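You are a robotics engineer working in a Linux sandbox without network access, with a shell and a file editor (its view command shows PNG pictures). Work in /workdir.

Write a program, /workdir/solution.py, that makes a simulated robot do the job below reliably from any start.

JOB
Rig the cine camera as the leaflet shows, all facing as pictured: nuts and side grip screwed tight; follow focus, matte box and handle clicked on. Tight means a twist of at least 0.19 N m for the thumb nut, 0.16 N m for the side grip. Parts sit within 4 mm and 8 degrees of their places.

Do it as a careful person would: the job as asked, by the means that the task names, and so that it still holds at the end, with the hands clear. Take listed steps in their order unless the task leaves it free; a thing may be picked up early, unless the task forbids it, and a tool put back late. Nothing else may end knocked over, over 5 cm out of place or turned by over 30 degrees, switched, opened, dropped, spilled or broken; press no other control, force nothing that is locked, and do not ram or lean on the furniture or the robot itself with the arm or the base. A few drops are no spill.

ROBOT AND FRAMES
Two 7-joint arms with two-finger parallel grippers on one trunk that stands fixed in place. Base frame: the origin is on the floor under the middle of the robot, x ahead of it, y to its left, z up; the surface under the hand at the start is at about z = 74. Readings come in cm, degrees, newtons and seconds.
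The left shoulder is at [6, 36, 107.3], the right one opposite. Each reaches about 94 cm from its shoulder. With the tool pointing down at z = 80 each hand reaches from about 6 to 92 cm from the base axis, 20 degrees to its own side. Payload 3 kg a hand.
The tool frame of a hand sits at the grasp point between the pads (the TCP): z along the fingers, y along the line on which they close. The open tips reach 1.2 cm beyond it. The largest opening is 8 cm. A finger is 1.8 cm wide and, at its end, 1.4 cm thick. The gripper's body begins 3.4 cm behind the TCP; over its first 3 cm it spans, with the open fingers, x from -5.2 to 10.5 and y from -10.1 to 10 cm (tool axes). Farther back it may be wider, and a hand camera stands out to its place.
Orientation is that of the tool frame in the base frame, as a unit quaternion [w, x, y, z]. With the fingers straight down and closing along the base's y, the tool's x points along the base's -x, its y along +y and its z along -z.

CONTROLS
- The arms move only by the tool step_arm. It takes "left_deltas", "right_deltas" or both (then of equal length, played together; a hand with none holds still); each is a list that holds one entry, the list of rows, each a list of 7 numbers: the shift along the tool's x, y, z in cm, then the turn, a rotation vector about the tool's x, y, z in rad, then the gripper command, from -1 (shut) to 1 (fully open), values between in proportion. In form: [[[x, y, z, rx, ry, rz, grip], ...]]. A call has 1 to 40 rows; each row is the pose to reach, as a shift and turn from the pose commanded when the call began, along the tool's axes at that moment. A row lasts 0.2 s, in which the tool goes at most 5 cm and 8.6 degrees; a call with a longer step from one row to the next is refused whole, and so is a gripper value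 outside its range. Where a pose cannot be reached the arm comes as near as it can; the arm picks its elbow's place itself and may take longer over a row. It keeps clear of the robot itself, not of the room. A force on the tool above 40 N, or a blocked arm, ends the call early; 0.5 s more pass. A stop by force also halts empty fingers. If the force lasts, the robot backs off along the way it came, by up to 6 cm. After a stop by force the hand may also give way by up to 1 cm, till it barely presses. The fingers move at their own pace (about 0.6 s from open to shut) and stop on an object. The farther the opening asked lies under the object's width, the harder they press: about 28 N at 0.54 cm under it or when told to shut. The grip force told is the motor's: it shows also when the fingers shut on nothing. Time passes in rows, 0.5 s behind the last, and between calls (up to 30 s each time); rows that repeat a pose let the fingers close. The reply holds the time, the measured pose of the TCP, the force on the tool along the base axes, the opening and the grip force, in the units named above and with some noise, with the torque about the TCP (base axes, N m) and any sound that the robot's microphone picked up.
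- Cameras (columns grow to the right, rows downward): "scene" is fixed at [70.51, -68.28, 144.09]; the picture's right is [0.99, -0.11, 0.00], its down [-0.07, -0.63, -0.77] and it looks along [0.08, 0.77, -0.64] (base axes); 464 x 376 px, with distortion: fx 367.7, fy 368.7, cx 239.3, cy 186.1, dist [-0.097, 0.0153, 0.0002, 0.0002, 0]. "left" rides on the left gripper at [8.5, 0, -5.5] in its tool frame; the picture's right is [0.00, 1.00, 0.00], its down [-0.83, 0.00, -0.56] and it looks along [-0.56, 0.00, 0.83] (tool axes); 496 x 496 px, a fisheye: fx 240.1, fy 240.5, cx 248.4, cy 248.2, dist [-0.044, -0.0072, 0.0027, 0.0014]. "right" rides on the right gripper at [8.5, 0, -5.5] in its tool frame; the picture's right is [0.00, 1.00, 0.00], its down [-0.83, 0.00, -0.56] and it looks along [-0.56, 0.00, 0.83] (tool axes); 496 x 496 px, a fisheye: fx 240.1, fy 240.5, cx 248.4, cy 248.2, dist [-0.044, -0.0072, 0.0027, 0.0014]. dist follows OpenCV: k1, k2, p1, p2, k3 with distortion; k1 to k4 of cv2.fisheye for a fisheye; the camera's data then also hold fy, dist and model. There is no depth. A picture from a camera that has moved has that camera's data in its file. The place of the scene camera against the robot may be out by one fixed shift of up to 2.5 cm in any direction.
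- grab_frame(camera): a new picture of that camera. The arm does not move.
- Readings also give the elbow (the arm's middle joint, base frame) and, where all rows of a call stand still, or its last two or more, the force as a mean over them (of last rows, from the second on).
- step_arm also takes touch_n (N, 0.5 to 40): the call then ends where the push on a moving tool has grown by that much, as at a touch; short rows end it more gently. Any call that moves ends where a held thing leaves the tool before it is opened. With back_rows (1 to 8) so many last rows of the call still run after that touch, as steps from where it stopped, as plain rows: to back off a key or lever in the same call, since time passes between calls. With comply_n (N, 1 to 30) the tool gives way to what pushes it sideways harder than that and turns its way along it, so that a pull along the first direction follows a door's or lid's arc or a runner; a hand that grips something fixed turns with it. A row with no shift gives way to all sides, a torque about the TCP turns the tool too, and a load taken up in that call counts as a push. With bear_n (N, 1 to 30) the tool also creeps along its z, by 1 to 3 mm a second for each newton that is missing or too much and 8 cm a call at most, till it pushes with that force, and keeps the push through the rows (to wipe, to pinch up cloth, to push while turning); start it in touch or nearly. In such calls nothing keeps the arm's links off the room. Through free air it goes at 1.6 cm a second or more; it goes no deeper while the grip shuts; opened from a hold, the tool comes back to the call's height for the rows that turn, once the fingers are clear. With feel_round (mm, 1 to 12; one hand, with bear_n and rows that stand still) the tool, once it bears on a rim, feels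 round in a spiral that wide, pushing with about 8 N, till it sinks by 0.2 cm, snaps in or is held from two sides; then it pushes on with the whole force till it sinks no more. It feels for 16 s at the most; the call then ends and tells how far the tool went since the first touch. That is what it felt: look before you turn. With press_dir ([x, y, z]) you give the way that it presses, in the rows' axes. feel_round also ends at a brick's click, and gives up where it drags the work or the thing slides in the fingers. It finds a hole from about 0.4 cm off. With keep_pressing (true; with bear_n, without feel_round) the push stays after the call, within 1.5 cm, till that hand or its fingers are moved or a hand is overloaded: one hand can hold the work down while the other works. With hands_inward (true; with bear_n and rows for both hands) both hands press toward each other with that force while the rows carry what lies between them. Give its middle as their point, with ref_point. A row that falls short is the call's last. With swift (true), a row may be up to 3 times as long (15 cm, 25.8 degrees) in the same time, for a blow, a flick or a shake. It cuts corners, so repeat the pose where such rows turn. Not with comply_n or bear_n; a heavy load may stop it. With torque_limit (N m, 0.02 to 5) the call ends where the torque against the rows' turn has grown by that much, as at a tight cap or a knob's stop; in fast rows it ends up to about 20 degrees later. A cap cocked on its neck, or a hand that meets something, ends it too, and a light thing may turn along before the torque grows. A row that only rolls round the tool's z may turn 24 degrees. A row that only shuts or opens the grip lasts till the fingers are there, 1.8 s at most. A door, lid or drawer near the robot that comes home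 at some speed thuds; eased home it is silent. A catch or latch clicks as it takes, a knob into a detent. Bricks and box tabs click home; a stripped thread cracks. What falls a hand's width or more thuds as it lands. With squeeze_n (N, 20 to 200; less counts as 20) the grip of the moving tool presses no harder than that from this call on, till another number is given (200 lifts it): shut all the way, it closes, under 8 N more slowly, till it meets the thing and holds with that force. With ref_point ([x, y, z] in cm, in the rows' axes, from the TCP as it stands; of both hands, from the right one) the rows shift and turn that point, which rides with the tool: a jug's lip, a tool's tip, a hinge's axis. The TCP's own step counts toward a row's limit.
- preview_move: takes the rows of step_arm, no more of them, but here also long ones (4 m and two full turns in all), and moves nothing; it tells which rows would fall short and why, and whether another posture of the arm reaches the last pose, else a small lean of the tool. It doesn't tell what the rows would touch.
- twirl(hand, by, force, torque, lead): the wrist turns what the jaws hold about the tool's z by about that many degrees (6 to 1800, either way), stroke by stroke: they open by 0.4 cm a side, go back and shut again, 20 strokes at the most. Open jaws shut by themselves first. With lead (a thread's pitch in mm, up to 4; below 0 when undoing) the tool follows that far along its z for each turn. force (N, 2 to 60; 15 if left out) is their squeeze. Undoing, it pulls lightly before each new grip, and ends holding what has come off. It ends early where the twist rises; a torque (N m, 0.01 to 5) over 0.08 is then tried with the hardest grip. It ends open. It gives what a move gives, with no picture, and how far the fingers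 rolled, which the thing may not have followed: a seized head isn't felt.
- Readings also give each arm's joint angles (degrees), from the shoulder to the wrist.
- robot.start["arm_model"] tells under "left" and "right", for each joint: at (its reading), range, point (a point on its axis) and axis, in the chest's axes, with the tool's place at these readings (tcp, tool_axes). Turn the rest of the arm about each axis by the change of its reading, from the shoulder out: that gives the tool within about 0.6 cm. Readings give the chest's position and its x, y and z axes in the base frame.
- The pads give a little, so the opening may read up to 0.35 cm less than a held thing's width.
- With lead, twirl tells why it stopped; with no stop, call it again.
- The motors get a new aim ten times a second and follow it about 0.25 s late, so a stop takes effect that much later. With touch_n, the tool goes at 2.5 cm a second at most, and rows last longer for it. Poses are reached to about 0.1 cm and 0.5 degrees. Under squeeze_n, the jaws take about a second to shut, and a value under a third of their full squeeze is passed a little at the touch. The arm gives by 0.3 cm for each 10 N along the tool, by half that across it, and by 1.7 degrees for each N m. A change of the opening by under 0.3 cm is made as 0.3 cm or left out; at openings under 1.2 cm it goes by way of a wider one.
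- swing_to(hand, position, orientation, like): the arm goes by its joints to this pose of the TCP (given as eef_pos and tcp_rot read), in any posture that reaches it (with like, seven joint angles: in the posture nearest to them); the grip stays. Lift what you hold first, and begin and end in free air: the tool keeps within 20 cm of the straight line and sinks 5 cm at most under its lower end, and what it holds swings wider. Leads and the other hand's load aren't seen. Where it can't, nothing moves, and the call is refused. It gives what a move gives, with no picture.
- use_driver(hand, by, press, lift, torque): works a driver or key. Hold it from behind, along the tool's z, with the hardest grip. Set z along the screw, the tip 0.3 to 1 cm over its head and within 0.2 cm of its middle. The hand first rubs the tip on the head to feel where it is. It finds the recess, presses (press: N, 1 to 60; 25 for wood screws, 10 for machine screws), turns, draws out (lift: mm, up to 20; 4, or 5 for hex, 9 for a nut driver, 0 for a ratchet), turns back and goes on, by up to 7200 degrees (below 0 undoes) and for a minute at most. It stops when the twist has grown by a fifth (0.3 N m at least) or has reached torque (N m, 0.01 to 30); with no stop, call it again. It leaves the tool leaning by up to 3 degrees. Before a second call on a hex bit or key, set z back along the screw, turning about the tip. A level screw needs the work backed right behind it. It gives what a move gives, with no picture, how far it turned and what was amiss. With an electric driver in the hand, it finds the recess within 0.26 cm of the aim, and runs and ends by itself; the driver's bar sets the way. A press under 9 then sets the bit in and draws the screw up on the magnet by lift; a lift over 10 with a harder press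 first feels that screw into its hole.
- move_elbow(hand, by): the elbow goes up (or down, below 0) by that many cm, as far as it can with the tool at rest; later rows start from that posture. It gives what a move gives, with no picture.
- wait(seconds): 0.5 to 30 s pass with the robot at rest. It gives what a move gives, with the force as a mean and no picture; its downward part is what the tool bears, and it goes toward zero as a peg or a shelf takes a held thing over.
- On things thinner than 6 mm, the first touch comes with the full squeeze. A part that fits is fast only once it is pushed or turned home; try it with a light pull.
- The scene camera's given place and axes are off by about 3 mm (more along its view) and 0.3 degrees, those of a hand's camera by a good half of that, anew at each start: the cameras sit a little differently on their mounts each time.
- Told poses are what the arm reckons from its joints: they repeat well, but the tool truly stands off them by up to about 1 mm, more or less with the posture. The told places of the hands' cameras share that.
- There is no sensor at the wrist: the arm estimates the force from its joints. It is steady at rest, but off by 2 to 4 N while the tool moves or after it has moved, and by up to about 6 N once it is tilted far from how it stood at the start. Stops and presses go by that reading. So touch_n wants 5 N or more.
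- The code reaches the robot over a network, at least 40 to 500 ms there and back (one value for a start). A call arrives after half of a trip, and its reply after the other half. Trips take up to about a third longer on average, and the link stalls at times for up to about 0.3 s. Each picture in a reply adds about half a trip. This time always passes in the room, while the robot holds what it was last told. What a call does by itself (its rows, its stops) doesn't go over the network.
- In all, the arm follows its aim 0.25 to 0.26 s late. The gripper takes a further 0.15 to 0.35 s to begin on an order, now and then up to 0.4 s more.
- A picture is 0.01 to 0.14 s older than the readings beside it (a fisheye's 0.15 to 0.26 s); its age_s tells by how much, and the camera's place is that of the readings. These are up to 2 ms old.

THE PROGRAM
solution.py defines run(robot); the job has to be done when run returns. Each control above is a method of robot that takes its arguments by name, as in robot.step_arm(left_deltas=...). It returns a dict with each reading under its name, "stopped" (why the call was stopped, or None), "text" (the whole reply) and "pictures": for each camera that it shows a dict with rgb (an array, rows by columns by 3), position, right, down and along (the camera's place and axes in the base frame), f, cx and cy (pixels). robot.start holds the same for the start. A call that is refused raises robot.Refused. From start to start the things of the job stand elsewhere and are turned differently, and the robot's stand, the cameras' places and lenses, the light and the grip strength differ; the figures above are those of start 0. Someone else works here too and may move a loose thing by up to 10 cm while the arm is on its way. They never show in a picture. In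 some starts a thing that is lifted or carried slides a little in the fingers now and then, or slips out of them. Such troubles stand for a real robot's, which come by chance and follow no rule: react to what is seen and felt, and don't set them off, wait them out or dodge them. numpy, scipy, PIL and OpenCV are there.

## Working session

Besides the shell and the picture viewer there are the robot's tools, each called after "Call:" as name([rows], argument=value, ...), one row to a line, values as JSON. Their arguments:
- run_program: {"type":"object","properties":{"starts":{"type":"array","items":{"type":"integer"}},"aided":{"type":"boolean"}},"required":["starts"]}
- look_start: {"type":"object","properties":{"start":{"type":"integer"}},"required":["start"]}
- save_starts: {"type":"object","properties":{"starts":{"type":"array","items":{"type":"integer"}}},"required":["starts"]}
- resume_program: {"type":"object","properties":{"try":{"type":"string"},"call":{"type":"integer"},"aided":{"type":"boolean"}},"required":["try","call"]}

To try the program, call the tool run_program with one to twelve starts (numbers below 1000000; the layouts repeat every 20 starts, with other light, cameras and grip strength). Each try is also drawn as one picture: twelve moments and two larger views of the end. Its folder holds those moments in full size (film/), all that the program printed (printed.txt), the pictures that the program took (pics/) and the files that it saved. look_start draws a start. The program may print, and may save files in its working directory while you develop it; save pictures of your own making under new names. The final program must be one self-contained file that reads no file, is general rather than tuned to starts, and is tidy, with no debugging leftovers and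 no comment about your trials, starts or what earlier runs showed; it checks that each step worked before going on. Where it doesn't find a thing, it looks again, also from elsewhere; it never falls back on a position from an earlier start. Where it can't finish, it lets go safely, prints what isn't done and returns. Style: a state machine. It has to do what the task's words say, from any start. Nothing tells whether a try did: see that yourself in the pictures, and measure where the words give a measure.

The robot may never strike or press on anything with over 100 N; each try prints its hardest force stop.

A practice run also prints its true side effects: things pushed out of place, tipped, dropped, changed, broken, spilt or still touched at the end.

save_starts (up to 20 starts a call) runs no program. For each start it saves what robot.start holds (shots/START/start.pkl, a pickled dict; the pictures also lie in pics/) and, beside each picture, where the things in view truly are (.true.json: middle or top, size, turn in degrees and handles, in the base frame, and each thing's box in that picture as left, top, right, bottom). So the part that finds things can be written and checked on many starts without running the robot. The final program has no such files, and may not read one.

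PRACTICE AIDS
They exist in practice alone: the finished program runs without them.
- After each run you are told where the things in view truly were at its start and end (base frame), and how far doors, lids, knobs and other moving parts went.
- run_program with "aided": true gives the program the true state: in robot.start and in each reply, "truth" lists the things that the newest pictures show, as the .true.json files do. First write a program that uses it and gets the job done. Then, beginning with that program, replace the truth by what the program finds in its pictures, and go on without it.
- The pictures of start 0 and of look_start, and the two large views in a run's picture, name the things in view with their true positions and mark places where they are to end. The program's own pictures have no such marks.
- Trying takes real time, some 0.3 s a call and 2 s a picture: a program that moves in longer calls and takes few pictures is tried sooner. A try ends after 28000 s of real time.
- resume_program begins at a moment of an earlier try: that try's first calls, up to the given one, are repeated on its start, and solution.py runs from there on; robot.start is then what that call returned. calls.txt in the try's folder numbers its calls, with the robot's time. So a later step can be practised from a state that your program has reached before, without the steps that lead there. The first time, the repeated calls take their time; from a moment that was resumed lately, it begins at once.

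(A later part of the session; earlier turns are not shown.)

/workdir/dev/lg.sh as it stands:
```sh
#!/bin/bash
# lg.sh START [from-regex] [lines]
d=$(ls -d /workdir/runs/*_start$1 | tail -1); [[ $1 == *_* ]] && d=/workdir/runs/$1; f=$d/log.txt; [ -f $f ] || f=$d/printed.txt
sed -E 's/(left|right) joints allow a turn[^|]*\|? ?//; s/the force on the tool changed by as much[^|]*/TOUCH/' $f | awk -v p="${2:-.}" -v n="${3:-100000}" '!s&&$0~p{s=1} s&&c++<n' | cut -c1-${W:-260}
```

```bash
cd /workdir && cat src/80_job.py
```

```text
# ---------------------------------------------------------------- the state machine

STATIONS = [[((50, 38), 0), ((68, 38), 0), ((68, 12), 0), ((50, 12), 0)],
            [((44, 54), 0), ((62, 52), 40), ((58, 28), -60), ((72, 24), 0), ((62, 2), 0), ((44, 4), -30)]]


class Job:
    """Each state is a method that does its step, checks it and returns the next state."""

    def __init__(self, robot):
        self.link = Link(robot)
        self.scene = Scene(self.link)
        self.planner = Planner(self.scene)
        self.part, self.move = self.scene.base, None
        self.misses, self.lost = 0, False

    def run(self):
        state = self.survey
        while state:
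            try:
                state = state()
            except Trouble as trouble:
                print(f"{self.part.name}: {trouble}")
                self.part.setbacks += 1
                if state == self.grasp:
                    self.part.blamed.append(self.move.taken_at)
                self.lost = isinstance(trouble, Lost)
                state = self.recover if self.part.setbacks <= 12 else None
        self.finish()

    # Motions and checks that several states share.

    def go(self, hand, poses, **options):
        """Play the poses; a stop, a shortfall or a lost load is trouble."""
        reply = hand.play(poses, **options)
        self.check_hold()
        if reply["stopped"]:
            raise Lost(f"the {hand.side} hand was held up: {reply['stopped']}")
        if gap_between(hand.tool, poses[-1])[0] > 1.0:
            hand.trim()
            raise Lost(f"the {hand.side} hand fell short")

    def travel(self, hand, end):
        """Send the other hand home, and bring this one over everything to `end`."""
        self.go_home(self.scene.other(hand))
        legs = (self.scene.holds(hand) or not hand.wound_up()) and self.planner.route(hand, end)
        if not legs:
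            self.go_home(hand)
            legs = self.planner.route(hand, end)
        self.go_along(hand, legs)

    def go_home(self, hand):
        if hand.wound_up() or gap_between(hand.tool, hand.home)[0] > 3:
            legs = self.planner.route(hand, hand.home)
            if self.scene.holds(hand) or legs and not hand.wound_up():
                self.go_along(hand, legs)
            else:
                hand.swing_home()

    def go_along(self, hand, legs):
        if not legs:
            raise Trouble(f"the {hand.side} hand finds no way")
        across, down = legs
        if len(down) > 3:
            self.go(hand, across)
            self.go(hand, down, touch_n=12)
        else:
            self.go(hand, across + down)
        hand.trim()

    def look_from(self, hand, tool):
        """A view from that pose, or from as much higher as the rig asks."""
        scene = self.scene
        hanging = lowest(gripper(tool, 8) + scene.load(hand, tool))
        top = max((apply(place, shape.corners)[:, 2].max() for shape, place in scene.bodies()), default=0)
        self.travel(hand, shifted(tool, max(0, top + 3 - hanging) * UP))
        return scene.look(hand)

    def look_round(self, spot):
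        """Views of one spot from several sides."""
        hand = self.scene.hands[int(spot[1] < 0)]
        tools = [pose((*spot[:2], 99), turn("z", hand.sign * yaw) @ DOWN) @ pose((4, 0, 0)) for yaw in (70, -50, -150)]
        return [self.look_from(hand, tool) for tool in tools if hand.reaches(backed(tool, -STANDOFF))]

    def check_hold(self):
        """Where the held part has slipped, forget its place; should the fingers catch it again, put it down first."""
        hold = self.scene.hold
        if hold and not hold.firm():
            if hold.part is not self.scene.base:
                hold.part.place = hold.where()
                hold.hand.open_to(hold.hand.asked)
                if 0.3 < hold.hand.opening < 7.7:
                    self.lower()
                hold.part.lose()
            self.scene.hold = None
            raise Trouble("it slipped out of the fingers")

    def open_hand(self, opening):
        hold = self.scene.hold
        self.scene.put(hold.part, hold.where())
        self.scene.hold = None
        hold.hand.open_to(opening)

    def close_hand(self):
        pinch, hand = self.move.pinch, self.move.hand
        opening = hand.asked
        hand.open_to(8 if pinch.inside else 0)
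        if abs(hand.opening - pinch.width) > 0.5:
            hand.open_to(opening)
            raise Trouble("the fingers didn't close on it")

    def draw_back(self, hand):
        near, far = backed(hand.aim, 1.5), backed(hand.aim, STANDOFF)
        self.go(hand, between(hand.aim, near, 0, 0.75) + between(near, far, 0, 2) + [far])
        hand.trim()

    def let_go(self, opening):
        self.open_hand(opening)
        self.draw_back(self.move.hand)

    def lower(self):
        """Put what is held straight down on whatever is under it."""
        if self.scene.hold:
            hand = self.scene.hold.hand
            drop = lowest(self.scene.load(hand, hand.tool) + gripper(hand.tool, hand.opening)) - TABLE + 1
            hand.play(between(hand.aim, shifted(hand.aim, -drop * UP), 0, 0.25),
                      touch_n=22 if self.part is self.scene.base else 7)
            inside = self.move.pinch.inside
            self.let_go(hand.opening - 0.9 if inside else max(hand.opening + 0.6, self.move.parting))

    def divert(self):
        """Make a free spot of the table the held part's goal."""
        move, kind = copy.copy(self.move), self.part.kind
        rest = np.argmax([place[2, :3] @ self.scene.hold.where()[2, :3] for place in kind.rests])
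        if next(self.planner.placings(self.part, move, rest), None) is not None:
            self.move = move

    def offset(self):
        """Where the held part is, seen from its goal."""
        return (inverse(self.move.goal) @ self.scene.hold.where())[:3, 3]

    def seated(self):
        """Whether the held part is down on its seat, or on the start of its thread."""
        part = self.part
        x, y, z = self.offset()
        return np.hypot(x, y) < 0.7 and z < part.thread + min(0.5, 0.55 * (part.entry - part.thread))

    def sprung(self):
        """Whether the catch of the part, or of what it sits on, was heard to spring open."""
        return self.link.catch == "pop" and (self.part.clicks or self.part.host.clicks)

    def sink(self):
        """Lower the held part till it touches, slowly where it meets its host and where it comes to sit."""
        part, hand = self.part, self.move.hand
        heights = [self.offset()[2]]
        while heights[-1] > part.thread - 0.45:
            heights.append(heights[-1] - (0.5 if part.thread + 0.9 < heights[-1] < part.entry - 0.3 else 0.15))
        hand.play([shifted(hand.aim, (height - heights[0]) * self.move.goal[:3, 2]) for height in heights], touch_n=7)

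    def over_goal(self, height):
        return self.scene.hold.tool_for(self.move.goal @ pose((0, 0, height)))

    # The states.

    def survey(self):
        """Look over the whole table, from other stations after a miss, and find all things."""
        scene, part, views = self.scene, self.part, []
        for hand in scene.hands:
            for (x, y), yaw in STATIONS[self.misses % len(STATIONS)]:
                views.append(self.look_from(hand, pose((x, hand.sign * y, 103), turn("z", hand.sign * yaw) @ DOWN)))
        if part.place is None and part.last is not None:
            views += self.look_round(part.spot(part.last))
        if scene.ground is None:
            for hand in scene.hands:
                hand.calibrate(views)
        self.misses += 1
        scene.take_stock(views, part)
        if part.place is None:
            raise Trouble("it isn't to be seen")
        self.misses -= 1
        if scene.hold:
            return self.bring
        scene.check_rig(views)
        return None if all(part.mounted for part in scene.parts) else self.choose

    def choose(self):
        """Go on with the leaflet's next part; after the last one, look the rig over."""
        part = self.part = next((part for part in self.scene.parts if not part.mounted), self.part)
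        if part.mounted or part.place is None:
            return self.survey
        if part.fastened and part.sits(part.place):
            part.place, part.mounted = part.seat_near(part.place), True
            return self.choose
        return self.plan

    def plan(self):
        part, planner = self.part, self.planner
        if part is self.scene.base:
            goal = planner.base_goal() if part.setbacks < 5 else None
            self.move = None if goal is None else planner.base_move(goal)
            if self.move is None:
                part.mounted = True
                return self.choose
        else:
            self.move = planner.mounting(part, part.place) or planner.parking(part)
            if self.move is None:
                self.part, self.move = planner.clearing(part)
            if self.move is None:
                part.doubt()
                raise Trouble("no hand can take it as it lies")
        return self.approach

    def approach(self):
        """Stand the open hand off the part and make sure of its place; less will do where it was found twice."""
        part, move, hand = self.part, self.move, self.move.hand
        planned = part.place
        hand.open_to(move.opening)
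        self.travel(hand, backed(planned @ move.grip, STANDOFF))
        if not self.scene.refit_loose(part, [self.scene.look(hand)], 0.16 if part.suspect(planned) else 0.25):
            if part is not self.scene.base:
                part.doubt()
            raise Trouble("it is no longer where it was seen")
        part.place = min((part.place @ twin for twin in part.kind.twins()),
                         key=lambda place: gap_between(place, planned)[1])
        distance, angle = gap_between(planned, part.place)
        return self.plan if distance > 1.2 or angle > 20 else self.grasp

    def grasp(self):
        part, move, hand = self.part, self.move, self.move.hand
        tool = move.taken_at = part.place @ move.grip
        self.go(hand, between(hand.aim, backed(tool, STANDOFF - 1)))
        near = backed(tool, 1)
        hand.play(between(hand.aim, near, 0, 0.5) + between(near, tool, 0, 0.25) + [tool], touch_n=7)
        if gap_between(hand.tool, tool)[0] > 0.4:
            raise Trouble("the fingers met something on the way to it")
        self.close_hand()
        self.scene.hold = Hold(hand, part)
        if move.path:
            return self.shift_base
        if not self.sprung():
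            self.link.catch = None
        if move.mounts and (part.clicks or part.winding or self.sprung()) and self.seated():
            return self.fasten
        part.fastened, part.wound = False, 0
        self.go(hand, between(hand.aim, shifted(hand.aim, 2.4 * UP), 0, 0.5), touch_n=20)
        return self.bring

    def shift_base(self):
        """Carry the base just over the trays' rims, or drag it, and see where it has come to stand."""
        move, hand, hold = self.move, self.move.hand, self.scene.hold
        lift = 2.3 * UP * move.pinch.inside
        self.go(hand, between(hand.aim, shifted(hand.aim, lift), 0, 0.4)
                + [shifted(hold.tool_for(place), lift) for place in move.path])
        self.go(hand, between(hand.aim, hold.tool_for(move.goal), 0, 0.4) + [hold.tool_for(move.goal)])
        self.let_go(move.parting)
        if not self.scene.refit_rig([self.scene.look(hand)], 0.8):
            raise Trouble("it isn't where it was set down")
        return self.choose

    def bring(self):
        return self.align if self.move.mounts else self.set_down

    def set_down(self):
        """Put the part on a free spot of the table, to take it anew."""
        scene, move, hand = self.scene, self.move, self.move.hand
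        self.travel(hand, shifted(scene.hold.tool_for(move.goal), 5 * UP))
        scene.refit_held([scene.look(hand)])
        tool = scene.hold.tool_for(move.goal)
        self.go(hand, between(hand.aim, shifted(tool, 1.5 * UP), None, 1.0))
        hand.play(between(hand.aim, shifted(tool, -0.6 * UP), 0, 0.15), touch_n=6)
        self.check_hold()
        self.let_go(move.parting)
        self.part.place = self.part.kind.tidied(self.part.place)
        if not scene.refit_loose(self.part, [scene.look(hand)]):
            raise Trouble("it didn't stay where it was set down")
        self.part.parkings += 1
        if self.part.parkings > 4:
            raise Trouble("it still can't be mounted from where it lies")
        return self.choose

    def align(self):
        """Hover over the seat and look, till the part hangs right above it."""
        scene, part, move, hand = self.scene, self.part, self.move, self.move.hand
        views = []
        for attempt in range(5):
            move.goal = part.seat_near(move.goal)
            hover = self.over_goal(part.entry + (0.6 if attempt else 3.5))
            if attempt:
                self.go(hand, between(hand.aim, hover, None, 0.5) + [hover], touch_n=8)
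                hand.trim()
            else:
                self.travel(hand, hover)
            views = views[-1:] + [scene.look(hand)]
            if not scene.refit_rig(views, 0.15 if attempt else 0.4):
                raise Lost("the rig is no longer where it was seen")
            if part.host is not scene.base:
                fit = scene.fit(part.host, part.host.place, views, (0.08, 0.08, 0.05, 0.4, 0.4, 0.8))
                part.host.place = fit.place if fit.merit > FAINT else part.host.place
            scene.refit_held(views)
            move.goal = part.seat_near(move.goal)
            distance, angle = gap_between(hand.tool, self.over_goal(part.entry + 0.6))
            if attempt and distance < 0.4 and angle < 2.5:
                return self.insert
        raise Trouble("it doesn't come to hang over its seat")

    def insert(self):
        """Lower the part onto its seat, anew where it rubs; where it gets no farther, feel for the way in."""
        part, hand = self.part, self.move.hand
        hand.settle(self.over_goal(part.entry + 0.35))
        stalls = 0
        for attempt in range(9):
            before = self.offset()[2]
            if stalls:
                down = -hand.aim[:3, :3].T @ self.move.goal[:3, 2]
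                hand.play([hand.aim] * 2, feel_round=4, bear_n=12, press_dir=down.tolist())
            else:
                self.sink()
            self.check_hold()
            x, y, height = self.offset()
            if self.seated() and (attempt or height < part.thread + 0.28):
                return self.fasten
            stalls = stalls + 1 if height > before - 0.2 else 0
            if stalls > 1 or np.hypot(x, y) > 0.7:
                break
        raise Trouble("it doesn't go onto its seat")

    def fasten(self):
        """Screw or click the part on; a catch under it that has sprung open is pushed home too."""
        if self.part.winding:
            return self.screw
        return self.click if self.part.clicks or self.sprung() else self.release

    def click(self):
        """Push the part home till its catch is heard, or holds against a light pull."""
        hand = self.move.hand
        rest = hand.tool
        for depth in (1.15, 1.6):
            if self.link.catch != "snap":
                hand.play(between(hand.aim, shifted(rest, -depth * UP), 0, 0.15), touch_n=30)
                hand.play(between(hand.aim, shifted(rest, -0.1 * UP), 0, 0.5))
                self.check_hold()
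        if self.part.clicks and self.link.catch != "snap":
            rest = hand.tool
            if not hand.play(between(hand.aim, shifted(rest, 0.8 * UP), 0, 0.1), touch_n=9)["stopped"]:
                raise Trouble("it didn't click")
            hand.settle(rest)
            self.link.catch = "snap"
        return self.release

    def screw(self):
        """Turn the part down its thread stroke by stroke, then on in short strokes till two in a row find it tight."""
        part, move, hand = self.part, self.move, self.move.hand
        wide = move.pinch.width + 0.9
        self.open_hand(wide)
        tool = pose(apply(move.goal, move.pinch.centre) - 0.15 * UP, turn("z", heading(hand.tool) + 180) @ DOWN)
        axis, half = self.planner.stroke(hand, part, tool, wide)
        tight = 0
        while tight < 2:
            if part.wound > part.winding + 540:
                part.wound = part.winding
                raise Trouble("it doesn't come tight")
            sweep = np.clip(part.winding - part.wound, 45, 2 * half)
            hand.roll(axis, -half, 22)
            self.close_hand()
            if part.wound >= part.winding:
                stopped = hand.roll(axis, 18 - half, 3, torque_limit=part.torque + 0.04)["stopped"]
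                tight = tight + 1 if stopped else 0
            hand.roll(backed(axis, -part.thread * sweep / part.winding), sweep - half, 16 if sweep > 45 else 7)
            hand.open_to(wide)
            part.wound += sweep
        return self.release

    def release(self):
        """Let go, and see that the part sits at its seat."""
        scene, part, hand = self.scene, self.part, self.move.hand
        if scene.hold:
            self.open_hand(self.move.parting)
        part.place, part.fastened = self.move.goal, True
        self.draw_back(hand)
        if self.sprung():
            part.fastened = False
            raise Trouble("a catch has sprung open")
        views = [scene.look(hand)]
        scene.refit_rig(views, 0.2)
        fit = scene.at_seat(part, views)
        if fit.merit < FAINT or not part.sits(fit.place):
            part.lose()
            raise Trouble("it isn't seen at its seat")
        part.place, part.mounted = part.seat_near(part.place), True
        return self.choose

    def recover(self):
        """After trouble: get the hand clear, then try again with what it holds, or see anew where everything is."""
        scene, part, hold = self.scene, self.part, self.scene.hold
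        hand = self.move.hand if self.move else None
        if hold and part is scene.base:
            self.lower()
        elif hold:
            if hand.play(between(hand.aim, shifted(hand.aim, 2.5 * UP), 0, 0.25), touch_n=12)["stopped"]:
                self.check_hold()
                self.lower()
        elif hand and hand.aim[2, 3] < 100 and hand.arm.follow([backed(hand.aim, 4)], hand.joints):
            hand.play(between(hand.aim, backed(hand.aim, 4), 0, 0.8))
        if not scene.hold:
            return self.survey
        hold.tries += 1
        if hold.tries > 2 and part.kind.stands(0):
            self.divert()
        return self.survey if self.lost or hold.tries == 2 else self.bring

    def finish(self):
        """Put down what is held, take both hands clear and tell what is left to do."""
        steps = [self.divert, self.set_down] if self.scene.hold and self.part is not self.scene.base else []
        steps += [self.lower] + [functools.partial(self.go_home, hand) for hand in self.scene.hands]
        for step in steps:
            try:
                step()
            except Trouble as trouble:
                print(trouble)
        left = [part.name for part in self.scene.parts[1:] if not part.mounted]
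        print("Not done: " + ", ".join(left) if left else "The camera is rigged.")


def run(robot):
    Job(robot).run()
```

```bash
cd /workdir && cat src/30_view.py src/35_fit.py
```

```text
# ---------------------------------------------------------------- pictures

# Each paint against the bare table, in log units: lightness of top and side faces,
# the spread of lightness, red minus green, blue minus green.
TONES = np.array([[-0.95, -1.25, 0.30, -0.03, 0.07], [-0.58, -0.76, 0.22, -0.04, 0.07],
                  [-0.22, -0.35, 0.18, -0.05, 0.09], [0.15, -0.20, 0.22, -0.05, 0.06],
                  [-0.02, -0.30, 0.35, -0.03, 0.06], [-0.72, -1.15, 0.35, 1.00, -0.07],
                  [-0.45, -0.75, 0.30, -0.36, 0.55], [-0.45, -0.85, 0.30, 0.55, -0.57],
                  [-0.37, -0.85, 0.30, -0.85, 0.02], [-0.90, -0.90, 0.80, 0.00, 0.05],
                  [-0.60, -0.84, 0.20, 0.24, -0.15], [-0.85, -0.85, 0.50, 0.00, 0.00],
                  [-0.70, -0.70, 0.60, 0.00, 0.00], [0.10, 0.10, 0.25, -0.06, 0.10]])

GLARE = 249


def lightest(colours):
    return colours[colours.mean(1) >= np.percentile(colours.mean(1), 65)]


def mismatch(tones, paint, upward=0.5):
    """How unlike a paint the given tones are, in standard deviations squared."""
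    top, side, spread, red, blue = np.moveaxis(TONES[np.minimum(paint, FINGER)], -1, 0)
    hue = np.stack([red, blue], -1)
    vivid = np.linalg.norm(hue, axis=-1)
    off = tones[..., 1:] - hue
    paler = (off * unit(hue)).sum(-1)
    error = ((tones[..., 0] - side - upward * (top - side)) / spread) ** 2 \
        + (paler / (0.03 + 0.25 * vivid)) ** 2 + ((off ** 2).sum(-1) - paler ** 2) / (0.05 + 0.08 * vivid) ** 2
    return np.where(np.isin(paint, (HOLE, GLASS, SCREEN, GROUND)), 1.0, error)


class View:
    """One picture with its camera.  `place` has the columns right, down, along."""

    def __init__(self, picture):
        self.place = pose(picture["position"], Rotation.from_matrix(
            np.array([picture["right"], picture["down"], picture["along"]], float).T).as_matrix())
        self.focal = np.array([picture["f"], picture.get("fy", picture["f"])])
        self.middle = np.array([picture["cx"], picture["cy"]]) - 0.5
        self.dist = np.asarray(picture["dist"], float)
        self.rgb = np.asarray(picture["rgb"], np.float32)
        self.white = np.full(3, 170, np.float32)
        self.bodies = []

    def moved(self, by):
        """The same picture, with its camera and all that it hides carried by a pose."""
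        view = copy.copy(self)
        view.place = by @ self.place
        view.bodies = [(shape, by @ place) for shape, place in self.bodies]
        return view

    def bend(self, angle):
        a2, k = angle * angle, self.dist
        return 1 + a2 * (k[0] + a2 * (k[1] + a2 * (k[2] + a2 * k[3])))

    def project(self, points):
        c = (points - self.place[:3, 3]) @ self.place[:3, :3]
        off = np.hypot(c[..., 0], c[..., 1]) + 1e-9
        angle = np.arctan2(off, c[..., 2])
        return c[..., :2] * (angle * self.bend(np.minimum(angle, 1.3)) / off)[..., None] * self.focal + self.middle

    def rays(self, pixels):
        flat = (pixels - self.middle) / self.focal
        off = np.hypot(flat[..., 0], flat[..., 1]) + 1e-9
        angle = off
        for _ in range(6):
            angle = off / self.bend(np.minimum(angle, 1.3))
        c = np.concatenate([flat * (np.sin(angle) / off)[..., None], np.cos(angle)[..., None]], -1)
        return c @ self.place[:3, :3].T

    def shows(self, pixels, margin=0):
        return np.linalg.norm(pixels - self.middle, axis=-1) < 238 - margin

    def sees(self, point):
        """Whether the point lies in the picture, and not behind a hand."""
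        eye = self.place[:3, 3]
        return self.shows(self.project(point), 12) and cast(self.bodies, eye, unit([point - eye]))[1][0] < 0

    def balance(self, others, ground=None):
        """Take the table's colour as white: what its bare part shows or, with no map yet, the commonest light one.

        Where the table is overexposed its hue comes from the shadier places, and fills the clipped channels.
        """
        eye = self.place[:3, 3]
        pixels = np.indices((80, 66)).reshape(2, -1).T * 6.0 + 10
        pixels = pixels[self.shows(pixels, 20) & (self.rays(pixels)[:, 2] < -0.35)]
        pixels = pixels[cast(self.bodies + others, eye, self.rays(pixels))[1] < 0]
        if len(pixels) < 50:
            return
        rays = self.rays(pixels)
        logs = np.log(self.sample(cv2.blur(self.rgb, (3, 3)), pixels[None])[0] + 8)
        white = np.median(lightest(logs), 0)
        if ground:
            bare = logs[ground.room[ground.grid.index(eye + rays * (TABLE - eye[2]) / rays[:, 2:])] > 1]
            logs, white = (bare, np.median(bare, 0)) if len(bare) > 50 else (logs, white)
        self.white = np.float32(np.exp(white) - 8)
        whole = logs[logs.max(1) < np.log(GLARE + 8)]
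        if self.white.max() > GLARE and len(whole) > 10:
            hue = np.median(lightest(whole) - lightest(whole).mean(1, keepdims=True), 0)
            self.white = np.float32(np.exp(hue + (white - hue).max()) - 8)
            self.rgb = np.where(self.rgb > GLARE, (self.rgb / self.white).max(2, keepdims=True) * self.white, self.rgb)

    def sample(self, image, pixels):
        grid = pixels.reshape(-1, pixels.shape[-2], 2).astype(np.float32)
        out = cv2.remap(image, grid[..., 0], grid[..., 1], cv2.INTER_LINEAR, borderMode=cv2.BORDER_REPLICATE)
        return out.reshape(pixels.shape[:-1] + image.shape[2:])

    def tones(self, rgb):
        logs = np.log(rgb / self.white + 0.08)
        return np.stack([logs.mean(-1), logs[..., 0] - logs[..., 1], logs[..., 2] - logs[..., 1]], -1)


class Outline:
    """The edge points of a body that a view shows, and the paint on either side of each."""

    def __init__(self, view, shape, place, others, most=400):
        eye = view.place[:3, 3]
        sight = shape.points - apply(inverse(place), eye)
        facing = np.einsum("nkj,nj->nk", shape.faces, sight) < 0
        rim = facing[:, 0] != facing[:, 1]
        across = np.linalg.norm(np.cross(unit(sight), shape.tangents), axis=1)
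        index = np.flatnonzero((rim | (shape.sharp & facing[:, 0])) & (across > 0.2))
        index = index[view.shows(view.project(apply(place, shape.points[index])), 4)]
        if len(index) > 3 * most:
            index = index[np.linspace(0, len(index) - 1, 3 * most).astype(int)]
        points = apply(place, shape.points[index])
        pixels = view.project(points)
        along = unit(view.project(points + 0.01 * shape.tangents[index] @ place[:3, :3].T) - pixels)
        normals = along[:, ::-1] * [1, -1]
        rays = view.rays(np.concatenate([pixels, pixels - 1.3 * normals, pixels + 1.3 * normals]))
        depth, body, part, normal, paint = (
            a.reshape(3, len(index), *a.shape[1:]) for a in cast([(shape, place)] + others, eye, rays))
        own = (body == 0) & (part == shape.owner[index])
        distance = np.linalg.norm(points - eye, axis=1)
        depth = np.minimum(depth, 1e3)
        bent = (normal[1] * normal[2]).sum(1) < 0.8
        stepped = (np.abs(depth[1] - depth[2]) > 0.6) & ((body[1] != body[2]) | (part[1] != part[2]))
        keep = (depth[0] > distance - 0.06) & (own[1] | own[2]) & ((paint[1] != paint[2]) | bent | stepped) \
            & ~((body[1:] > 0) & (depth[1:] < distance - 0.3)).any(0)
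        keep = np.flatnonzero(keep)
        if len(keep) > most:
            keep = keep[np.linspace(0, len(keep) - 1, most).astype(int)]
        self.index, self.points = index[keep], shape.points[index[keep]]
        self.pixels, self.normals = pixels[keep], normals[keep]
        self.paints = np.where(paint[1:, keep] < 0, GROUND, paint[1:, keep]).T


# ---------------------------------------------------------------- fitting a model to pictures

SURE, CLEAR, LIKELY, FAINT = 0.5, 0.42, 0.3, 0.22


class Edges:
    """How much each outline point looks like its edge, at offsets along its normal in the picture."""
    STEP = 0.5

    def __init__(self, shape, place, views, others, reach):
        self.offsets = np.arange(-reach, reach + 0.01, self.STEP)
        wider = np.arange(-reach - 2.5, reach + 2.51, self.STEP)
        rows = [np.zeros((0, len(self.offsets)))] * 2 + [np.zeros((0, 6)), np.zeros(0, bool), np.zeros(0, int)]
        for view in views:
            outline = Outline(view, shape, place, others + view.bodies)
            if len(outline.index) < 5:
                continue
            along = outline.normals[:, None, ::-1] * [-1, 1]
            pixels = outline.pixels[:, None] + wider[:, None] * outline.normals[:, None]
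            profile = sum(view.sample(view.rgb, pixels + k * along) for k in (-1.5, -0.5, 0.5, 1.5)) / 4
            root = np.sqrt(profile / view.white + 0.03)
            rise = root[:, 7:-3] + root[:, 6:-4] - root[:, 4:-6] - root[:, 3:-7]
            tones = view.tones(profile)
            unlike = mismatch(tones[:, :-8, :], outline.paints[:, :1])[:, 1:-1] \
                + mismatch(tones[:, 8:], outline.paints[:, 1:])[:, 1:-1]
            points = apply(place, outline.points)
            slope = np.stack([((view.project(points + 1e-3 * axis) - outline.pixels) * outline.normals).sum(1)
                              for axis in np.eye(3)], 1) * 1e3
            found = [np.linalg.norm(rise, axis=2), 1 / (1 + (unlike / 14) ** 2),
                     np.c_[slope, np.cross(points - place[:3, 3], slope)],
                     outline.paints[:, 0] != outline.paints[:, 1], shape.owner[outline.index]]
            rows = [np.concatenate(pair) for pair in zip(rows, found)]
        self.strength, self.likeness, self.jacobian, self.contrast, self.owner = rows
        s = self.strength
        crest = np.zeros_like(s, bool)
        crest[:, 1:-1] = (s[:, 1:-1] >= s[:, :-2]) & (s[:, 1:-1] > s[:, 2:])
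        self.peaks = crest * np.clip((s - 0.03) / 0.13, 0, 1) * (0.2 + 0.8 * self.likeness)
        before, after = np.roll(s, 1, 1), np.roll(s, -1, 1)
        self.exact = self.offsets + self.STEP * np.clip(
            0.5 * (before - after) / np.minimum(before - 2 * s + after, -1e-9), -1, 1)

    def __len__(self):
        return len(self.strength)

    def telling(self):
        """How much each point says: most on small solids, where paints meet and in rare directions."""
        shifts = unit(self.jacobian[:, :3])
        rarity = (shifts @ np.linalg.inv(shifts.T @ shifts + 0.02 * len(self) * np.eye(3)) * shifts).sum(1)
        return (0.3 + self.contrast) * rarity / np.sqrt(np.bincount(self.owner)[self.owner] + 20)

    def comb(self, spread, tries=1200):
        """The twist that brings most points onto edges, by a shrinking random search."""
        random = np.random.default_rng(0)
        some = np.linspace(0, len(self) - 1, min(len(self), 400)).astype(int)
        peaks, best = self.peaks[some], np.zeros((1, 6))
        for share in (1.0, 0.45, 0.2, 0.08):
            blur = (0.6 + share * self.offsets[-1] / 8) / self.STEP
            gain = peaks.copy()
            for k in range(1, int(2.5 * blur) + 1):
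                fade = np.exp(-0.5 * (k / blur) ** 2)
                gain[:, k:] = np.maximum(gain[:, k:], fade * peaks[:, :-k])
                gain[:, :-k] = np.maximum(gain[:, :-k], fade * peaks[:, k:])
            gain[:, [0, -1]] = 0
            twists = best[np.arange(tries) % len(best)] + share * random.normal(size=(tries, 6)) * spread
            twists[:len(best)] = best
            at = np.round((self.jacobian[some] @ twists.T - self.offsets[0]) / self.STEP).astype(int)
            score = np.take_along_axis(gain, np.clip(at, 0, len(self.offsets) - 1), 1).mean(0)
            best = twists[np.argsort(0.002 * ((twists / spread) ** 2).sum(1) - score)[:16]]
        return best[0]

    def nearest(self, twist, blur):
        """For each point the offset of the edge that it would follow, and how far that is trusted."""
        miss = self.exact - (self.jacobian @ twist)[:, None]
        weight = self.peaks / (1 + (miss / blur) ** 2) ** 2
        rows, pick = np.arange(len(self)), weight.argmax(1)
        return self.exact[rows, pick], weight[rows, pick]


class Fit:
    """A shape's pose, fitted to the edges in some views.

    `spread` holds the standard deviations of the first guess along and about the axes of the
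    views' frame (cm, degrees).  `score` is the share of the outline that lies on fitting edges.
    """

    def __init__(self, shape, guess, views, spread, others=()):
        spread = np.r_[spread[:3], np.radians(spread[3:])]
        self.shape, self.place = shape, guess
        self.score = self.agreement = self.merit = 0.0
        nearest = min(np.linalg.norm(view.place[:3, 3] - apply(guess, shape.centre)) for view in views)
        doubt = 240 / nearest * (spread[:3].max() + 0.5 * shape.radius * spread[3:].max())
        for share in (1.0, 0.4, 0, 0) if doubt > 3 else (1.0, 0):
            edges = Edges(shape, self.place, views, list(others), min(36, round(3 + 2 * share * doubt)))
            if len(edges) < 15:
                return
            twist = edges.comb(share * spread) if share else np.zeros(6)
            sofar = twist_between(guess, self.place)
            for blur in (1.5, 1.2, 1.0, 0.8):
                offset, weight = edges.nearest(twist, blur)
                trust = edges.jacobian.T * weight * 0.5
                information = trust @ edges.jacobian + np.diag(spread ** -2)
                twist = np.linalg.solve(information, trust @ offset - sofar / spread ** 2)
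            self.place = nudged(self.place, twist)
        weight = edges.nearest(twist, 1.5)[1]
        self.score = np.average(weight, weights=edges.telling())

    def judge(self, views, others):
        """Set `merit`: the score, lessened where the faces have other colours."""
        self.agreement = agreement(self.shape, self.place, views, others)
        self.merit = self.score * self.agreement
        return self


def agreement(shape, place, views, others):
    """How well the pictures show the body's paints where its faces would be, from 0 to 1."""
    likeness, area = np.zeros(WOOD + 1), np.zeros(WOOD + 1)
    for view in views:
        corners = view.project(apply(place, shape.corners))
        low, high = np.maximum(corners.min(0), 0), np.minimum(corners.max(0), 496)
        pixels = Grid(low, high, max(1.0, np.sqrt(abs(np.prod(high - low)) / 1500))).cells.reshape(-1, 2)
        pixels = pixels[view.shows(pixels, 2)]
        _, body, _, normal, paint = cast([(shape, place)] + list(others) + view.bodies,
                                         view.place[:3, 3], view.rays(pixels))
        own = (body == 0) & (paint <= WOOD) & (paint != HOLE)
        if own.any():
            tones = view.tones(view.sample(view.rgb, pixels[own][None])[0])
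            np.add.at(likeness, paint[own], 1 / (1 + (mismatch(tones, paint[own], normal[own, 2].clip(0, 1)) / 7) ** 2))
            np.add.at(area, paint[own], 1)
    seen = area >= 4
    if not seen.any():
        return 0.0
    return np.exp(np.average(np.log(likeness[seen] / area[seen] + 0.03), weights=area[seen] ** 0.3))
```

```bash
cd /workdir && W=200 dev/lg.sh 298 "PLAN teal" 90; cat dev/rv.py; cat dev/dbg.py
```

```text
PLAN teal filter left p0 mount lean 0/0 op 4.5/4.5 goal [57.  19.1 78.6] 100 y [0.  0.  9.6] w2.5
APPROACH: teal filter t542 cpu94
   #236 t544 l n1  -> [56.83, 19.87, 93.13] w4.54 F[2, 0, 0] G0 Tz0.15 yaw100 J-26,12,44,130,-13,41,-54 
   #237 t547 l n12  -> [59.93, 48.91, 90.86] w4.54 F[0, -1, 2] G0 Tz0.18 yaw90 J-48,17,34,126,-15,40,-93 
   #238 view 40 left
     fit teal filter 0.63*0.88 moved [-0.01, -0.07, -0.02] [-0.1, -0.0, -0.5] ERR [-0.06, -0.12, -0.02] yaw 0.0 tilt 0.1/0.0
GRASP: teal filter t547 cpu94
   #239 t549 l n1  -> [59.9, 48.84, 89.9] w4.54 F[0, -1, 2] G0 Tz0.11 yaw90 J-47,18,34,126,-16,39,-93 
   #240 t553 l n15 {'touch_n': 7} -> [59.97, 48.82, 83.94] w4.54 F[0, 0, 0] G0 Tz0.40 yaw90 J-43,26,29,126,-22,33,-88 
   #241 t554 l n1  -> [59.96, 48.82, 83.93] w2.56 F[0, 0, 0] G29 Tz0.38 yaw90 J-43,26,29,126,-22,33,-88 
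   #242 t556 l n5 {'touch_n': 20} -> [59.99, 48.79, 86.32] w2.53 F[0, -1, 1] G29 Tz0.11 yaw90 J-45,23,31,126,-20,35,-90 
ALIGN: teal filter t556 cpu94
   #243 t560 l n19  -> [57.0, 19.07, 99.52] w2.53 F[0, -1, 1] G29 Tz0.12 yaw100 J-28,4,47,127,-4,50,-59 
   #244 view 41 left
     refit_rig rod base 0.49*0.42 moved [0.0, 0.0, 0.0] [0.0, 0.0, 0.0] ERR [-0.06, 0.05, -0.01] yaw -0.3 tilt 0.0/0.0
teal filter: the rig is no longer where it was seen
RECOVER: teal filter t560 cpu94
   #245 t564 l n10 {'touch_n': 12} -> [56.98, 19.06, 102.1] w2.53 F[1, -1, -1] G29 Tz0.07 yaw100 J-28,2,47,125,-2,53,-61 
SURVEY: teal filter t564 cpu94
   #246 t568 l n16  -> [49.95, 38.0, 102.87] w2.53 F[2, -2, 1] G29 Tz0.14 yaw-180 J-45,-21,41,142,17,55,-15 
   #247 view 42 left
   #248 t571 l n12  -> [68.05, 38.02, 103.12] w2.53 F[1, -2, 0] G29 Tz0.10 yaw-180 J-43,20,46,105,-16,62,9 
   #249 view 43 left
   #250 t575 l n14  -> [68.01, 11.99, 103.08] w2.53 F[2, 0, 0] G29 Tz0.03 yaw-180 J-17,30,46,93,-23,66,35 
   #251 view 44 left
   #252 t579 l n11  -> [50.0, 12.0, 103.01] w2.53 F[1, -2, 0] G29 Tz0.05 yaw-180 J-28,-10,56,131,10,54,22 
   #253 view 45 left
   #254 t583 l n17  -> [45.91, 46.93, 105.92] w2.53 F[0, -1, 0] G28 Tz0.17 yaw-180 J-38,-24,21,144,10,59,-24 
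   #255 t585 r n8  -> [49.94, -37.93, 103.03] w3.57 F[-1, -1, 2] G0 Tz0.01 yaw-180 J-25,-17,22,142,8,54,-9 
   #256 view 46 right
   #257 t588 r n9  -> [67.92, -37.95, 102.86] w3.57 F[2, -1, 1] G0 Tz0.09 yaw-180 J-23,16,23,106,-7,60,2 
   #258 view 47 right
   #259 t592 r n11  -> [67.93, -11.97, 103.15] w3.57 F[0, 0, 2] G0 Tz0.13 yaw-180 J-4,25,30,94,-13,65,29 
   #260 view 48 right
   #261 t594 r n9  -> [50.08, -12.09, 103.02] w3.57 F[-1, -2, 2] G0 Tz0.06 yaw-180 J-6,-6,34,131,5,55,25 
   #262 view 49 right
     stock teal filter [59.9, 48.9, 74.4]/90/0, orange filter [59.9, 44.4, 74.2]/-90/0, top plate [61.8, -27.4, 75.2]/101/1, thumb nut [57.1, -11.3, 74.5]/0/0, thumb nut [57.2, -16.8, 74.4]/0/0, micro
ALIGN: teal filter t594 cpu98
   #263 t602 r n13  -> [46.02, -47.04, 106.01] w3.57 F[0, 0, 2] G0 Tz0.00 yaw-180 J-22,-22,6,143,3,59,-18 
   #264 t605 l n16  -> [57.1, 19.03, 99.67] w2.49 F[1, 1, 0] G29 Tz0.17 yaw100 J-18,4,36,127,-3,49,-60 
   #265 view 50 left
     refit_rig rod base 0.47*0.38 moved [0.0, 0.0, 0.0] [0.0, 0.0, 0.0] ERR [-0.09, -0.06, 0.03] yaw -0.3 tilt 0.1/0.0
teal filter: the rig is no longer where it was seen
RECOVER: teal filter t605 cpu98
   #266 t609 l n10 {'touch_n': 12} -> [57.06, 19.02, 102.25] w2.49 F[1, -2, 1] G29 Tz0.02 yaw100 J-18,1,36,125,-1,53,-61 
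SURVEY: teal filter t609 cpu98
   #267 t613 l n16  -> [50.04, 38.06, 102.98] w2.49 F[1, -2, 0] G29 Tz0.21 yaw180 J-33,-18,29,142,11,54,-11 
   #268 view 51 left
   #269 t616 l n11  -> [67.99, 38.03, 103.1] w2.49 F[0, -1, -1] G29 Tz-0.06 yaw-180 J-30,16,31,106,-9,60,5 
   #270 view 52 left
   #271 t620 l n14  -> [68.07, 12.03, 103.17] w2.49 F[0, -3, 2] G29 Tz0.09 yaw180 J-10,27,38,94,-18,65,32 
   #272 view 53 left
   #273 t624 l n12  -> [50.05, 12.02, 102.88] w2.49 F[2, -2, -1] G28 Tz0.08 yaw180 J-15,-7,43,131,6,54,24 
   #274 view 54 left
   #275 t628 l n17  -> [45.9, 46.96, 105.89] w2.49 F[1, 0, 0] G29 Tz-0.10 yaw180 J-29,-23,13,144,6,58,-20 
   #276 t630 r n8  -> [49.96, -37.95, 102.94] w3.57 F[-1, -1, 2] G0 Tz0.08 yaw-180 J-16,-16,14,142,5,54,-6 
   #277 view 55 right
   #278 t633 r n9  -> [67.97, -37.9, 102.83] w3.57 F[0, -2, 1] G0 Tz-0.01 yaw-180 J-15,15,14,106,-4,60,1 
   #279 view 56 right
   #280 t637 r n11  -> [67.98, -12.01, 103.13] w3.57 F[0, -1, 1] G0 Tz0.08 yaw-180 J2,24,23,94,-10,65,27 
   #281 view 57 right
   #282 t640 r n9  -> [50.01, -12.05, 103.06] w3.57 F[0, -2, 2] G0 Tz0.02 yaw-180 J1,-6,27,131,4,55,26 
   #283 view 58 right
     stock teal filter [59.9, 48.9, 74.4]/90/0, orange filter [59.9, 44.4, 74.2]/-90/0, top plate [61.8, -27.4, 75.2]/101/1, thumb nut [57.2, -11.3, 74.5]/0/0, thumb nut [57.2, -16.8, 74.4]/0/0, micro
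ALIGN: teal filter t640 cpu102
   #284 t646 r n13  -> [46.1, -47.09, 105.97] w3.57 F[0, -1, 1] G0 Tz0.08 yaw-180 J-14,-22,-2,143,-1,59,-15 
   #285 t650 l n16  -> [57.08, 19.01, 99.77] w2.49 F[0, -2, -2] G29 Tz0.15 yaw99 J-7,3,25,127,-2,50,-61 
   #286 view 59 left
     refit_rig rod base 0.47*0.40 moved [0.0, 0.0, 0.0] [0.0, 0.0, 0.0] ERR [-0.11, -0.07, 0.01] yaw -0.3 tilt 0.1/0.0
teal filter: the rig is no longer where it was seen
RECOVER: teal filter t650 cpu102
   #287 t653 l n10 {'touch_n': 12} -> [57.02, 19.0, 102.22] w2.49 F[0, 0, 0] G29 Tz0.01 yaw99 J-7,1,25,125,-0,53,-62 
SURVEY: teal filter t653 cpu102
   #288 t657 l n16  -> [49.97, 38.01, 102.87] w2.49 F[0, -2, -1] G29 Tz0.21 yaw180 J-22,-16,19,142,7,53,-8 
   #289 view 60 left
   #290 t661 l n12  -> [67.93, 38.1, 103.1] w2.49 F[0, 1, 0] G30 Tz-0.02 yaw180 J-20,15,20,106,-6,60,2 
   #291 view 61 left
   #292 t665 l n14  -> [68.07, 11.92, 103.12] w2.49 F[1, -1, 0] G29 Tz0.05 yaw180 J-2,24,27,94,-12,64,28 
   #293 view 62 left
   #294 t668 l n12  -> [49.98, 11.97, 102.85] w2.49 F[1, -2, 0] G29 Tz0.28 yaw180 J-3,-6,31,131,4,54,26 
   #295 view 63 left
   #296 t673 l n17  -> [45.95, 46.99, 105.87] w2.49 F[1, -1, 0] G30 Tz0.18 yaw180 J-19,-22,3,144,2,58,-17 
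   #297 t675 r n8  -> [49.94, -37.89, 103.03] w3.57 F[0, -1, 1] G0 Tz0.08 yaw-180 J-8,-16,6,142,2,54,-4 
   #298 view 64 right
   #299 t678 r n10  -> [68.01, -38.04, 102.88] w3.57 F[1, 0, 2] G0 Tz-0.04 yaw-180 J-8,15,6,105,-2,60,-1 
   #300 view 65 right
   #301 t682 r n11  -> [67.98, -11.98, 103.09] w3.57 F[0, 0, 1] G0 Tz0.06 yaw-180 J7,23,16,94,-7,64,25 
   #302 view 66 right
   #303 t684 r n9  -> [49.92, -12.07, 103.2] w3.57 F[0, -1, 2] G0 Tz0.01 yaw-180 J9,-6,20,131,3,55,26 
   #304 view 67 right
from lib import *
import glob
def rdir(r): return glob.glob(f'/workdir/runs/{r}')[0] if '_' in r else glob.glob(f'/workdir/runs/*_start{r}')[-1]
def rdir(r): return sorted(glob.glob(f'/workdir/runs/{r}' if '_' in r else f'/workdir/runs/*_start{r}'))[-1]
def load(r,k):
    d=pickle.load(open(f'{rdir(r)}/view{k:03d}.pkl','rb')); v=View.__new__(View)
    v.rgb=d['rgb'].astype(np.float32)
    for a in('place','tool','focal','middle','dist','white'): setattr(v,a,d[a])
    v.hands=[b for t,o in d['hands'] for b in gripper(t,o)]; P=leaflet()
    for p,T,m in zip(P,d['parts'],d['mounted']): p.place,p.mounted=T,m
    v.held=None; v.bodies=list(v.hands)
    if d['hold']:
        i,T,side=d['hold']; P[i].place=d['hands'][side=='right'][0]@T; v.held=P[i]; v.bodies.append(P[i].body)
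    v.parts=P; v.truth=d['truth']; v.d=d; return v
def raw(v,g=.7): return views.gam(v.rgb[...,::-1].astype(np.uint8),g)
if __name__=='__main__':
    ims=[]; span=float(sys.argv[1]); dots=int(sys.argv[2])
    for a in sys.argv[3:]:
        r,ks=a.split(':')
        for k in ks.split(','):
            v=load(r,int(k)); c=apply(v.tool,(0,0,2.5 if v.held else 7))
            if span==0: ims.append(raw(v)); continue
            ims.append(overlay(v,[p.body for p in v.parts if p.place is not None and np.linalg.norm(p.place[:3,3]-c)<25]*bool(dots),c,span,520,others=v.hands))
    tile(ims,3,'v/a.png')


# ---- development wrapper
import pickle, time, traceback
DBG = dict(views=[], truth=[], t0=time.process_time())
_log = open('log.txt', 'w')
_print = print
def print(*a):
    _print(*a, file=_log, flush=True)
    if not str(a[0]).startswith(' ') and not re.match('[A-Z_]{4,}[: ]', str(a[0])) or str(a[0]).startswith('SETB'): _print(*a)
def _now(job): return job.link.reading['t']
_call = Link.call
def call(self, control, **a):
    r = _call(self, control, **a); DBG['n'] = DBG.get('n', 0) + 1
    for t in r.get('truth') or []:
        DBG['truth'] = [u for u in DBG['truth'] if not (u['name'] == t['name'] and (t['name'] not in ('thumb nut', 'cage post') or u.get('_n') != DBG['n'])) ] + [dict(t, _n=DBG['n'])]
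    if control != 'grab_frame':
        h = a.get('hand') or ('left' if 'left_deltas' in a else 'right')
        rows = a.get(h + '_deltas', [[]])[0]; o = {k: (np.round(v, 2).tolist() if k == 'press_dir' else v) for k, v in a.items() if 'deltas' not in k}
        extra = ' | '.join(l for l in r['text'].split('\n') if l and not re.match(r'(t|left_[\w ]+|right_[\w ]+|chest \w+):|\w+ joints allow', l))
        print('   #%d t%.0f %s n%d %s -> %s w%.2f F%s %s' % (DBG['n'], r['t'], h[0], len(rows), o or '', np.round(r[h + '_eef_pos'], 2).tolist(), r[h + '_grip_width'], np.round(r[h + '_wrist_force']).astype(int).tolist(), 'G%.0f Tz%.2f yaw%.0f J%s ' % (r[h + '_gripper_force'], r[h + '_ft_torque'][2], heading(pose(rot=Rotation.from_quat(np.roll(r[h + '_tcp_rot'], -1)).as_matrix())), ','.join('%.0f' % q for q in r[h + '_joint angles'])) + extra[:400]))
    return r
Link.call = call
def _err(part, place):
    if place is None or not DBG['truth']: return ''
    key = TRUE_NAMES[{'teal filter': 'teal filter frame', 'orange filter': 'orange filter frame', 'battery': 'brick battery', 'microphone': 'camera microphone'}.get(part.name, part.name)]
    c = apply(place, TRUE_CENTRE[key]); best = None
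    for t in DBG['truth']:
        if TRUE_NAMES.get(t['name']) == key and t['_n'] >= DBG['n'] - 1:
            d = c - t['centre']
            if best is None or np.linalg.norm(d) < np.linalg.norm(best[0]): best = d, t
    if best is None: return ''
    return 'ERR %s yaw %.1f tilt %.1f/%.1f' % (np.round(best[0], 2).tolist(), wrap(heading(place) - best[1]['yaw']) if part.kind.fold == 1 else 0, tilt(place), best[1]['tilt'])
_init = Fit.__init__
def init(self, *a):
    _init(self, *a); DBG.setdefault('fits', []).append(self); DBG['fits'] = DBG['fits'][-4:]
Fit.__init__ = init
_look = Scene.look
def look(self, hand):
    v = _look(self, hand); k = len(DBG['views']); DBG['views'].append(k)
    pickle.dump(dict(rgb=v.rgb.astype(np.uint8), place=v.place, tool=v.tool, focal=v.focal, middle=v.middle, dist=v.dist, white=v.white, hands=[(h.tool, h.opening) for h in self.hands], side=hand.side,
                     parts=[p.place for p in self.parts], mounted=[p.mounted for p in self.parts], hold=self.hold and (self.parts.index(self.hold.part), self.hold.place, self.hold.hand.side),
                     truth=[t for t in DBG['truth'] if t['_n'] == DBG['n']]), open('view%03d.pkl' % k, 'wb'))
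    print('   #%d view %d %s' % (DBG['n'], k, hand.side)); return v
Scene.look = look
def _wrap(name, what):
    f = getattr(Scene, name)
    def g(self, *a):
        DBG['fits'] = []; part, before = what(self, a); r = f(self, *a)
        after = r.place if name == 'fit' else self.hold.where() if name == 'refit_held' else part.place
        if not DBG.get('quiet'):
            tw = twist_between(before, after)
            print('     %s %s %s moved %s %s %s' % (name, part.name, ' '.join('%.2f' % f.score + ('*%.2f' % f.agreement if hasattr(f, 'agreement') else '') for f in DBG['fits']), np.round(tw[:3], 2).tolist(), np.round(np.degrees(tw[3:]), 1).tolist(), _err(part, after)))
        return r
    setattr(Scene, name, g)
_wrap('refit_rig', lambda s, a: (s.base, s.base.place)); _wrap('fit', lambda s, a: (a[0], a[1])); _wrap('refit_held', lambda s, a: (s.hold.part, s.hold.where()))
_stock = Scene.take_stock
def stock(self, views, wanted):
    DBG['quiet'] = True
    try: _stock(self, views, wanted)
    finally: DBG['quiet'] = False
    print('     stock', ', '.join('%s %s' % (p.name, None if p.place is None else '%s/%.0f/%.0f' % (np.round(p.place[:3, 3], 1).tolist(), heading(p.place), tilt(p.place))) for p in self.parts if not p.mounted))
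Scene.take_stock = stock
def _state(name):
    f = getattr(Job, name)
    def g(self):
        if name not in ('choose', 'bring', 'plan'): print('%s: %s t%.0f cpu%.0f' % (name.upper(), self.part.name, _now(self), time.process_time() - DBG['t0']))
        if name == 'choose' and 'STOP' in globals() and STOP(self): return None
        r = f(self); m = self.move
        if name == 'plan' and m:
            p = self.part; print('PLAN %s %s p%d %s lean %.0f/%.0f op %.1f/%.1f goal %s %.0f' % (p.name, m.hand.side, (p.kind.pinches + [m.pinch]).index(m.pinch), 'mount' if m.mounts else 'MOVE', lean(p.place @ m.grip), lean(m.goal @ m.grip), m.opening, m.parting, np.round(m.goal[:3, 3], 1), heading(m.goal)), 'xyz'[m.pinch.axis.argmax()], np.round(m.pinch.centre, 1), 'w%.1f' % m.pinch.width)
        if name in ('insert', 'click', 'screw') and self.scene.hold: print('     height %.2f' % (inverse(self.move.goal) @ self.scene.hold.where())[2, 3])
        return r
    setattr(Job, name, g)
for _n in [n for n, f in vars(Job).items() if callable(f) and f.__code__.co_argcount == 1 and n not in ('run', 'check_hold', 'offset', 'sprung', 'sink', 'seated', 'close_hand', 'fasten')]: _state(_n)
def run(robot):
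    job = Job(robot)
    try: job.run()
    except Exception: print(traceback.format_exc())
    print('SETBACKS', {p.name: p.setbacks for p in job.scene.parts if p.setbacks}, 't %.0f cpu %.0f views %d' % (_now(job), time.process_time() - DBG['t0'], len(DBG['views'])))
```

```bash
cd /workdir && export OMP_NUM_THREADS=1 OPENBLAS_NUM_THREADS=1 && cd dev && python3 rv.py 0 0 298:41,40,39 2>&1 | tail -3; ls ../v/a.png v/a.png 2>/dev/null; grep -h "refit_rig" ../runs/045*/log.txt | awk '{print $4}' | tr '*' ' ' | awk '{printf "%.2f*%.2f=%.2f\n",$1,$2,$1*$2}' | sort -t= -k2 -n | head -40 | tr '\n' ' '
```

```text
../v/a.png
0.47*0.38=0.18 0.47*0.38=0.18 0.47*0.39=0.18 0.47*0.40=0.19 0.47*0.40=0.19 0.47*0.41=0.19 0.49*0.42=0.21 0.49*0.53=0.26 0.50*0.51=0.26 0.52*0.53=0.28 0.54*0.52=0.28 0.43*0.68=0.29 0.41*0.74=0.30 0.55*0.55=0.30 0.56*0.53=0.30 0.44*0.71=0.31 0.56*0.56=0.31 0.45*0.71=0.32 0.45*0.71=0.32 0.46*0.70=0.32 0.60*0.54=0.32 0.42*0.79=0.33 0.47*0.71=0.33 0.57*0.58=0.33 0.58*0.57=0.33 0.58*0.57=0.33 0.43*0.79=0.34 0.45*0.75=0.34 0.46*0.74=0.34 0.47*0.73=0.34 0.48*0.70=0.34 0.45*0.78=0.35 0.47*0.75=0.35 0.48*0.73=0.35 0.48*0.73=0.35 0.49*0.71=0.35 0.49*0.72=0.35 0.50*0.71=0.35 0.59*0.59=0.35 0.63*0.55=0.35 
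```

View /workdir/v/a.png

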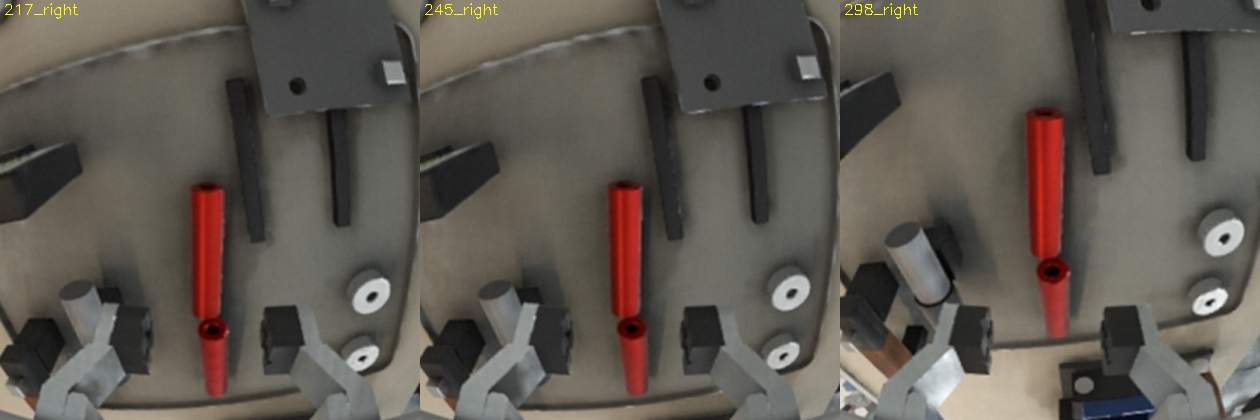

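```bash
cd /workdir && export OMP_NUM_THREADS=1 OPENBLAS_NUM_THREADS=1 && python3 dev/rv.py 0 0 298:41,40,39 2>&1 | tail -3; ls -la v/a.png
```

```text
-rw-r--r-- 1 agent agent 1008115 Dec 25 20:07 v/a.png
```

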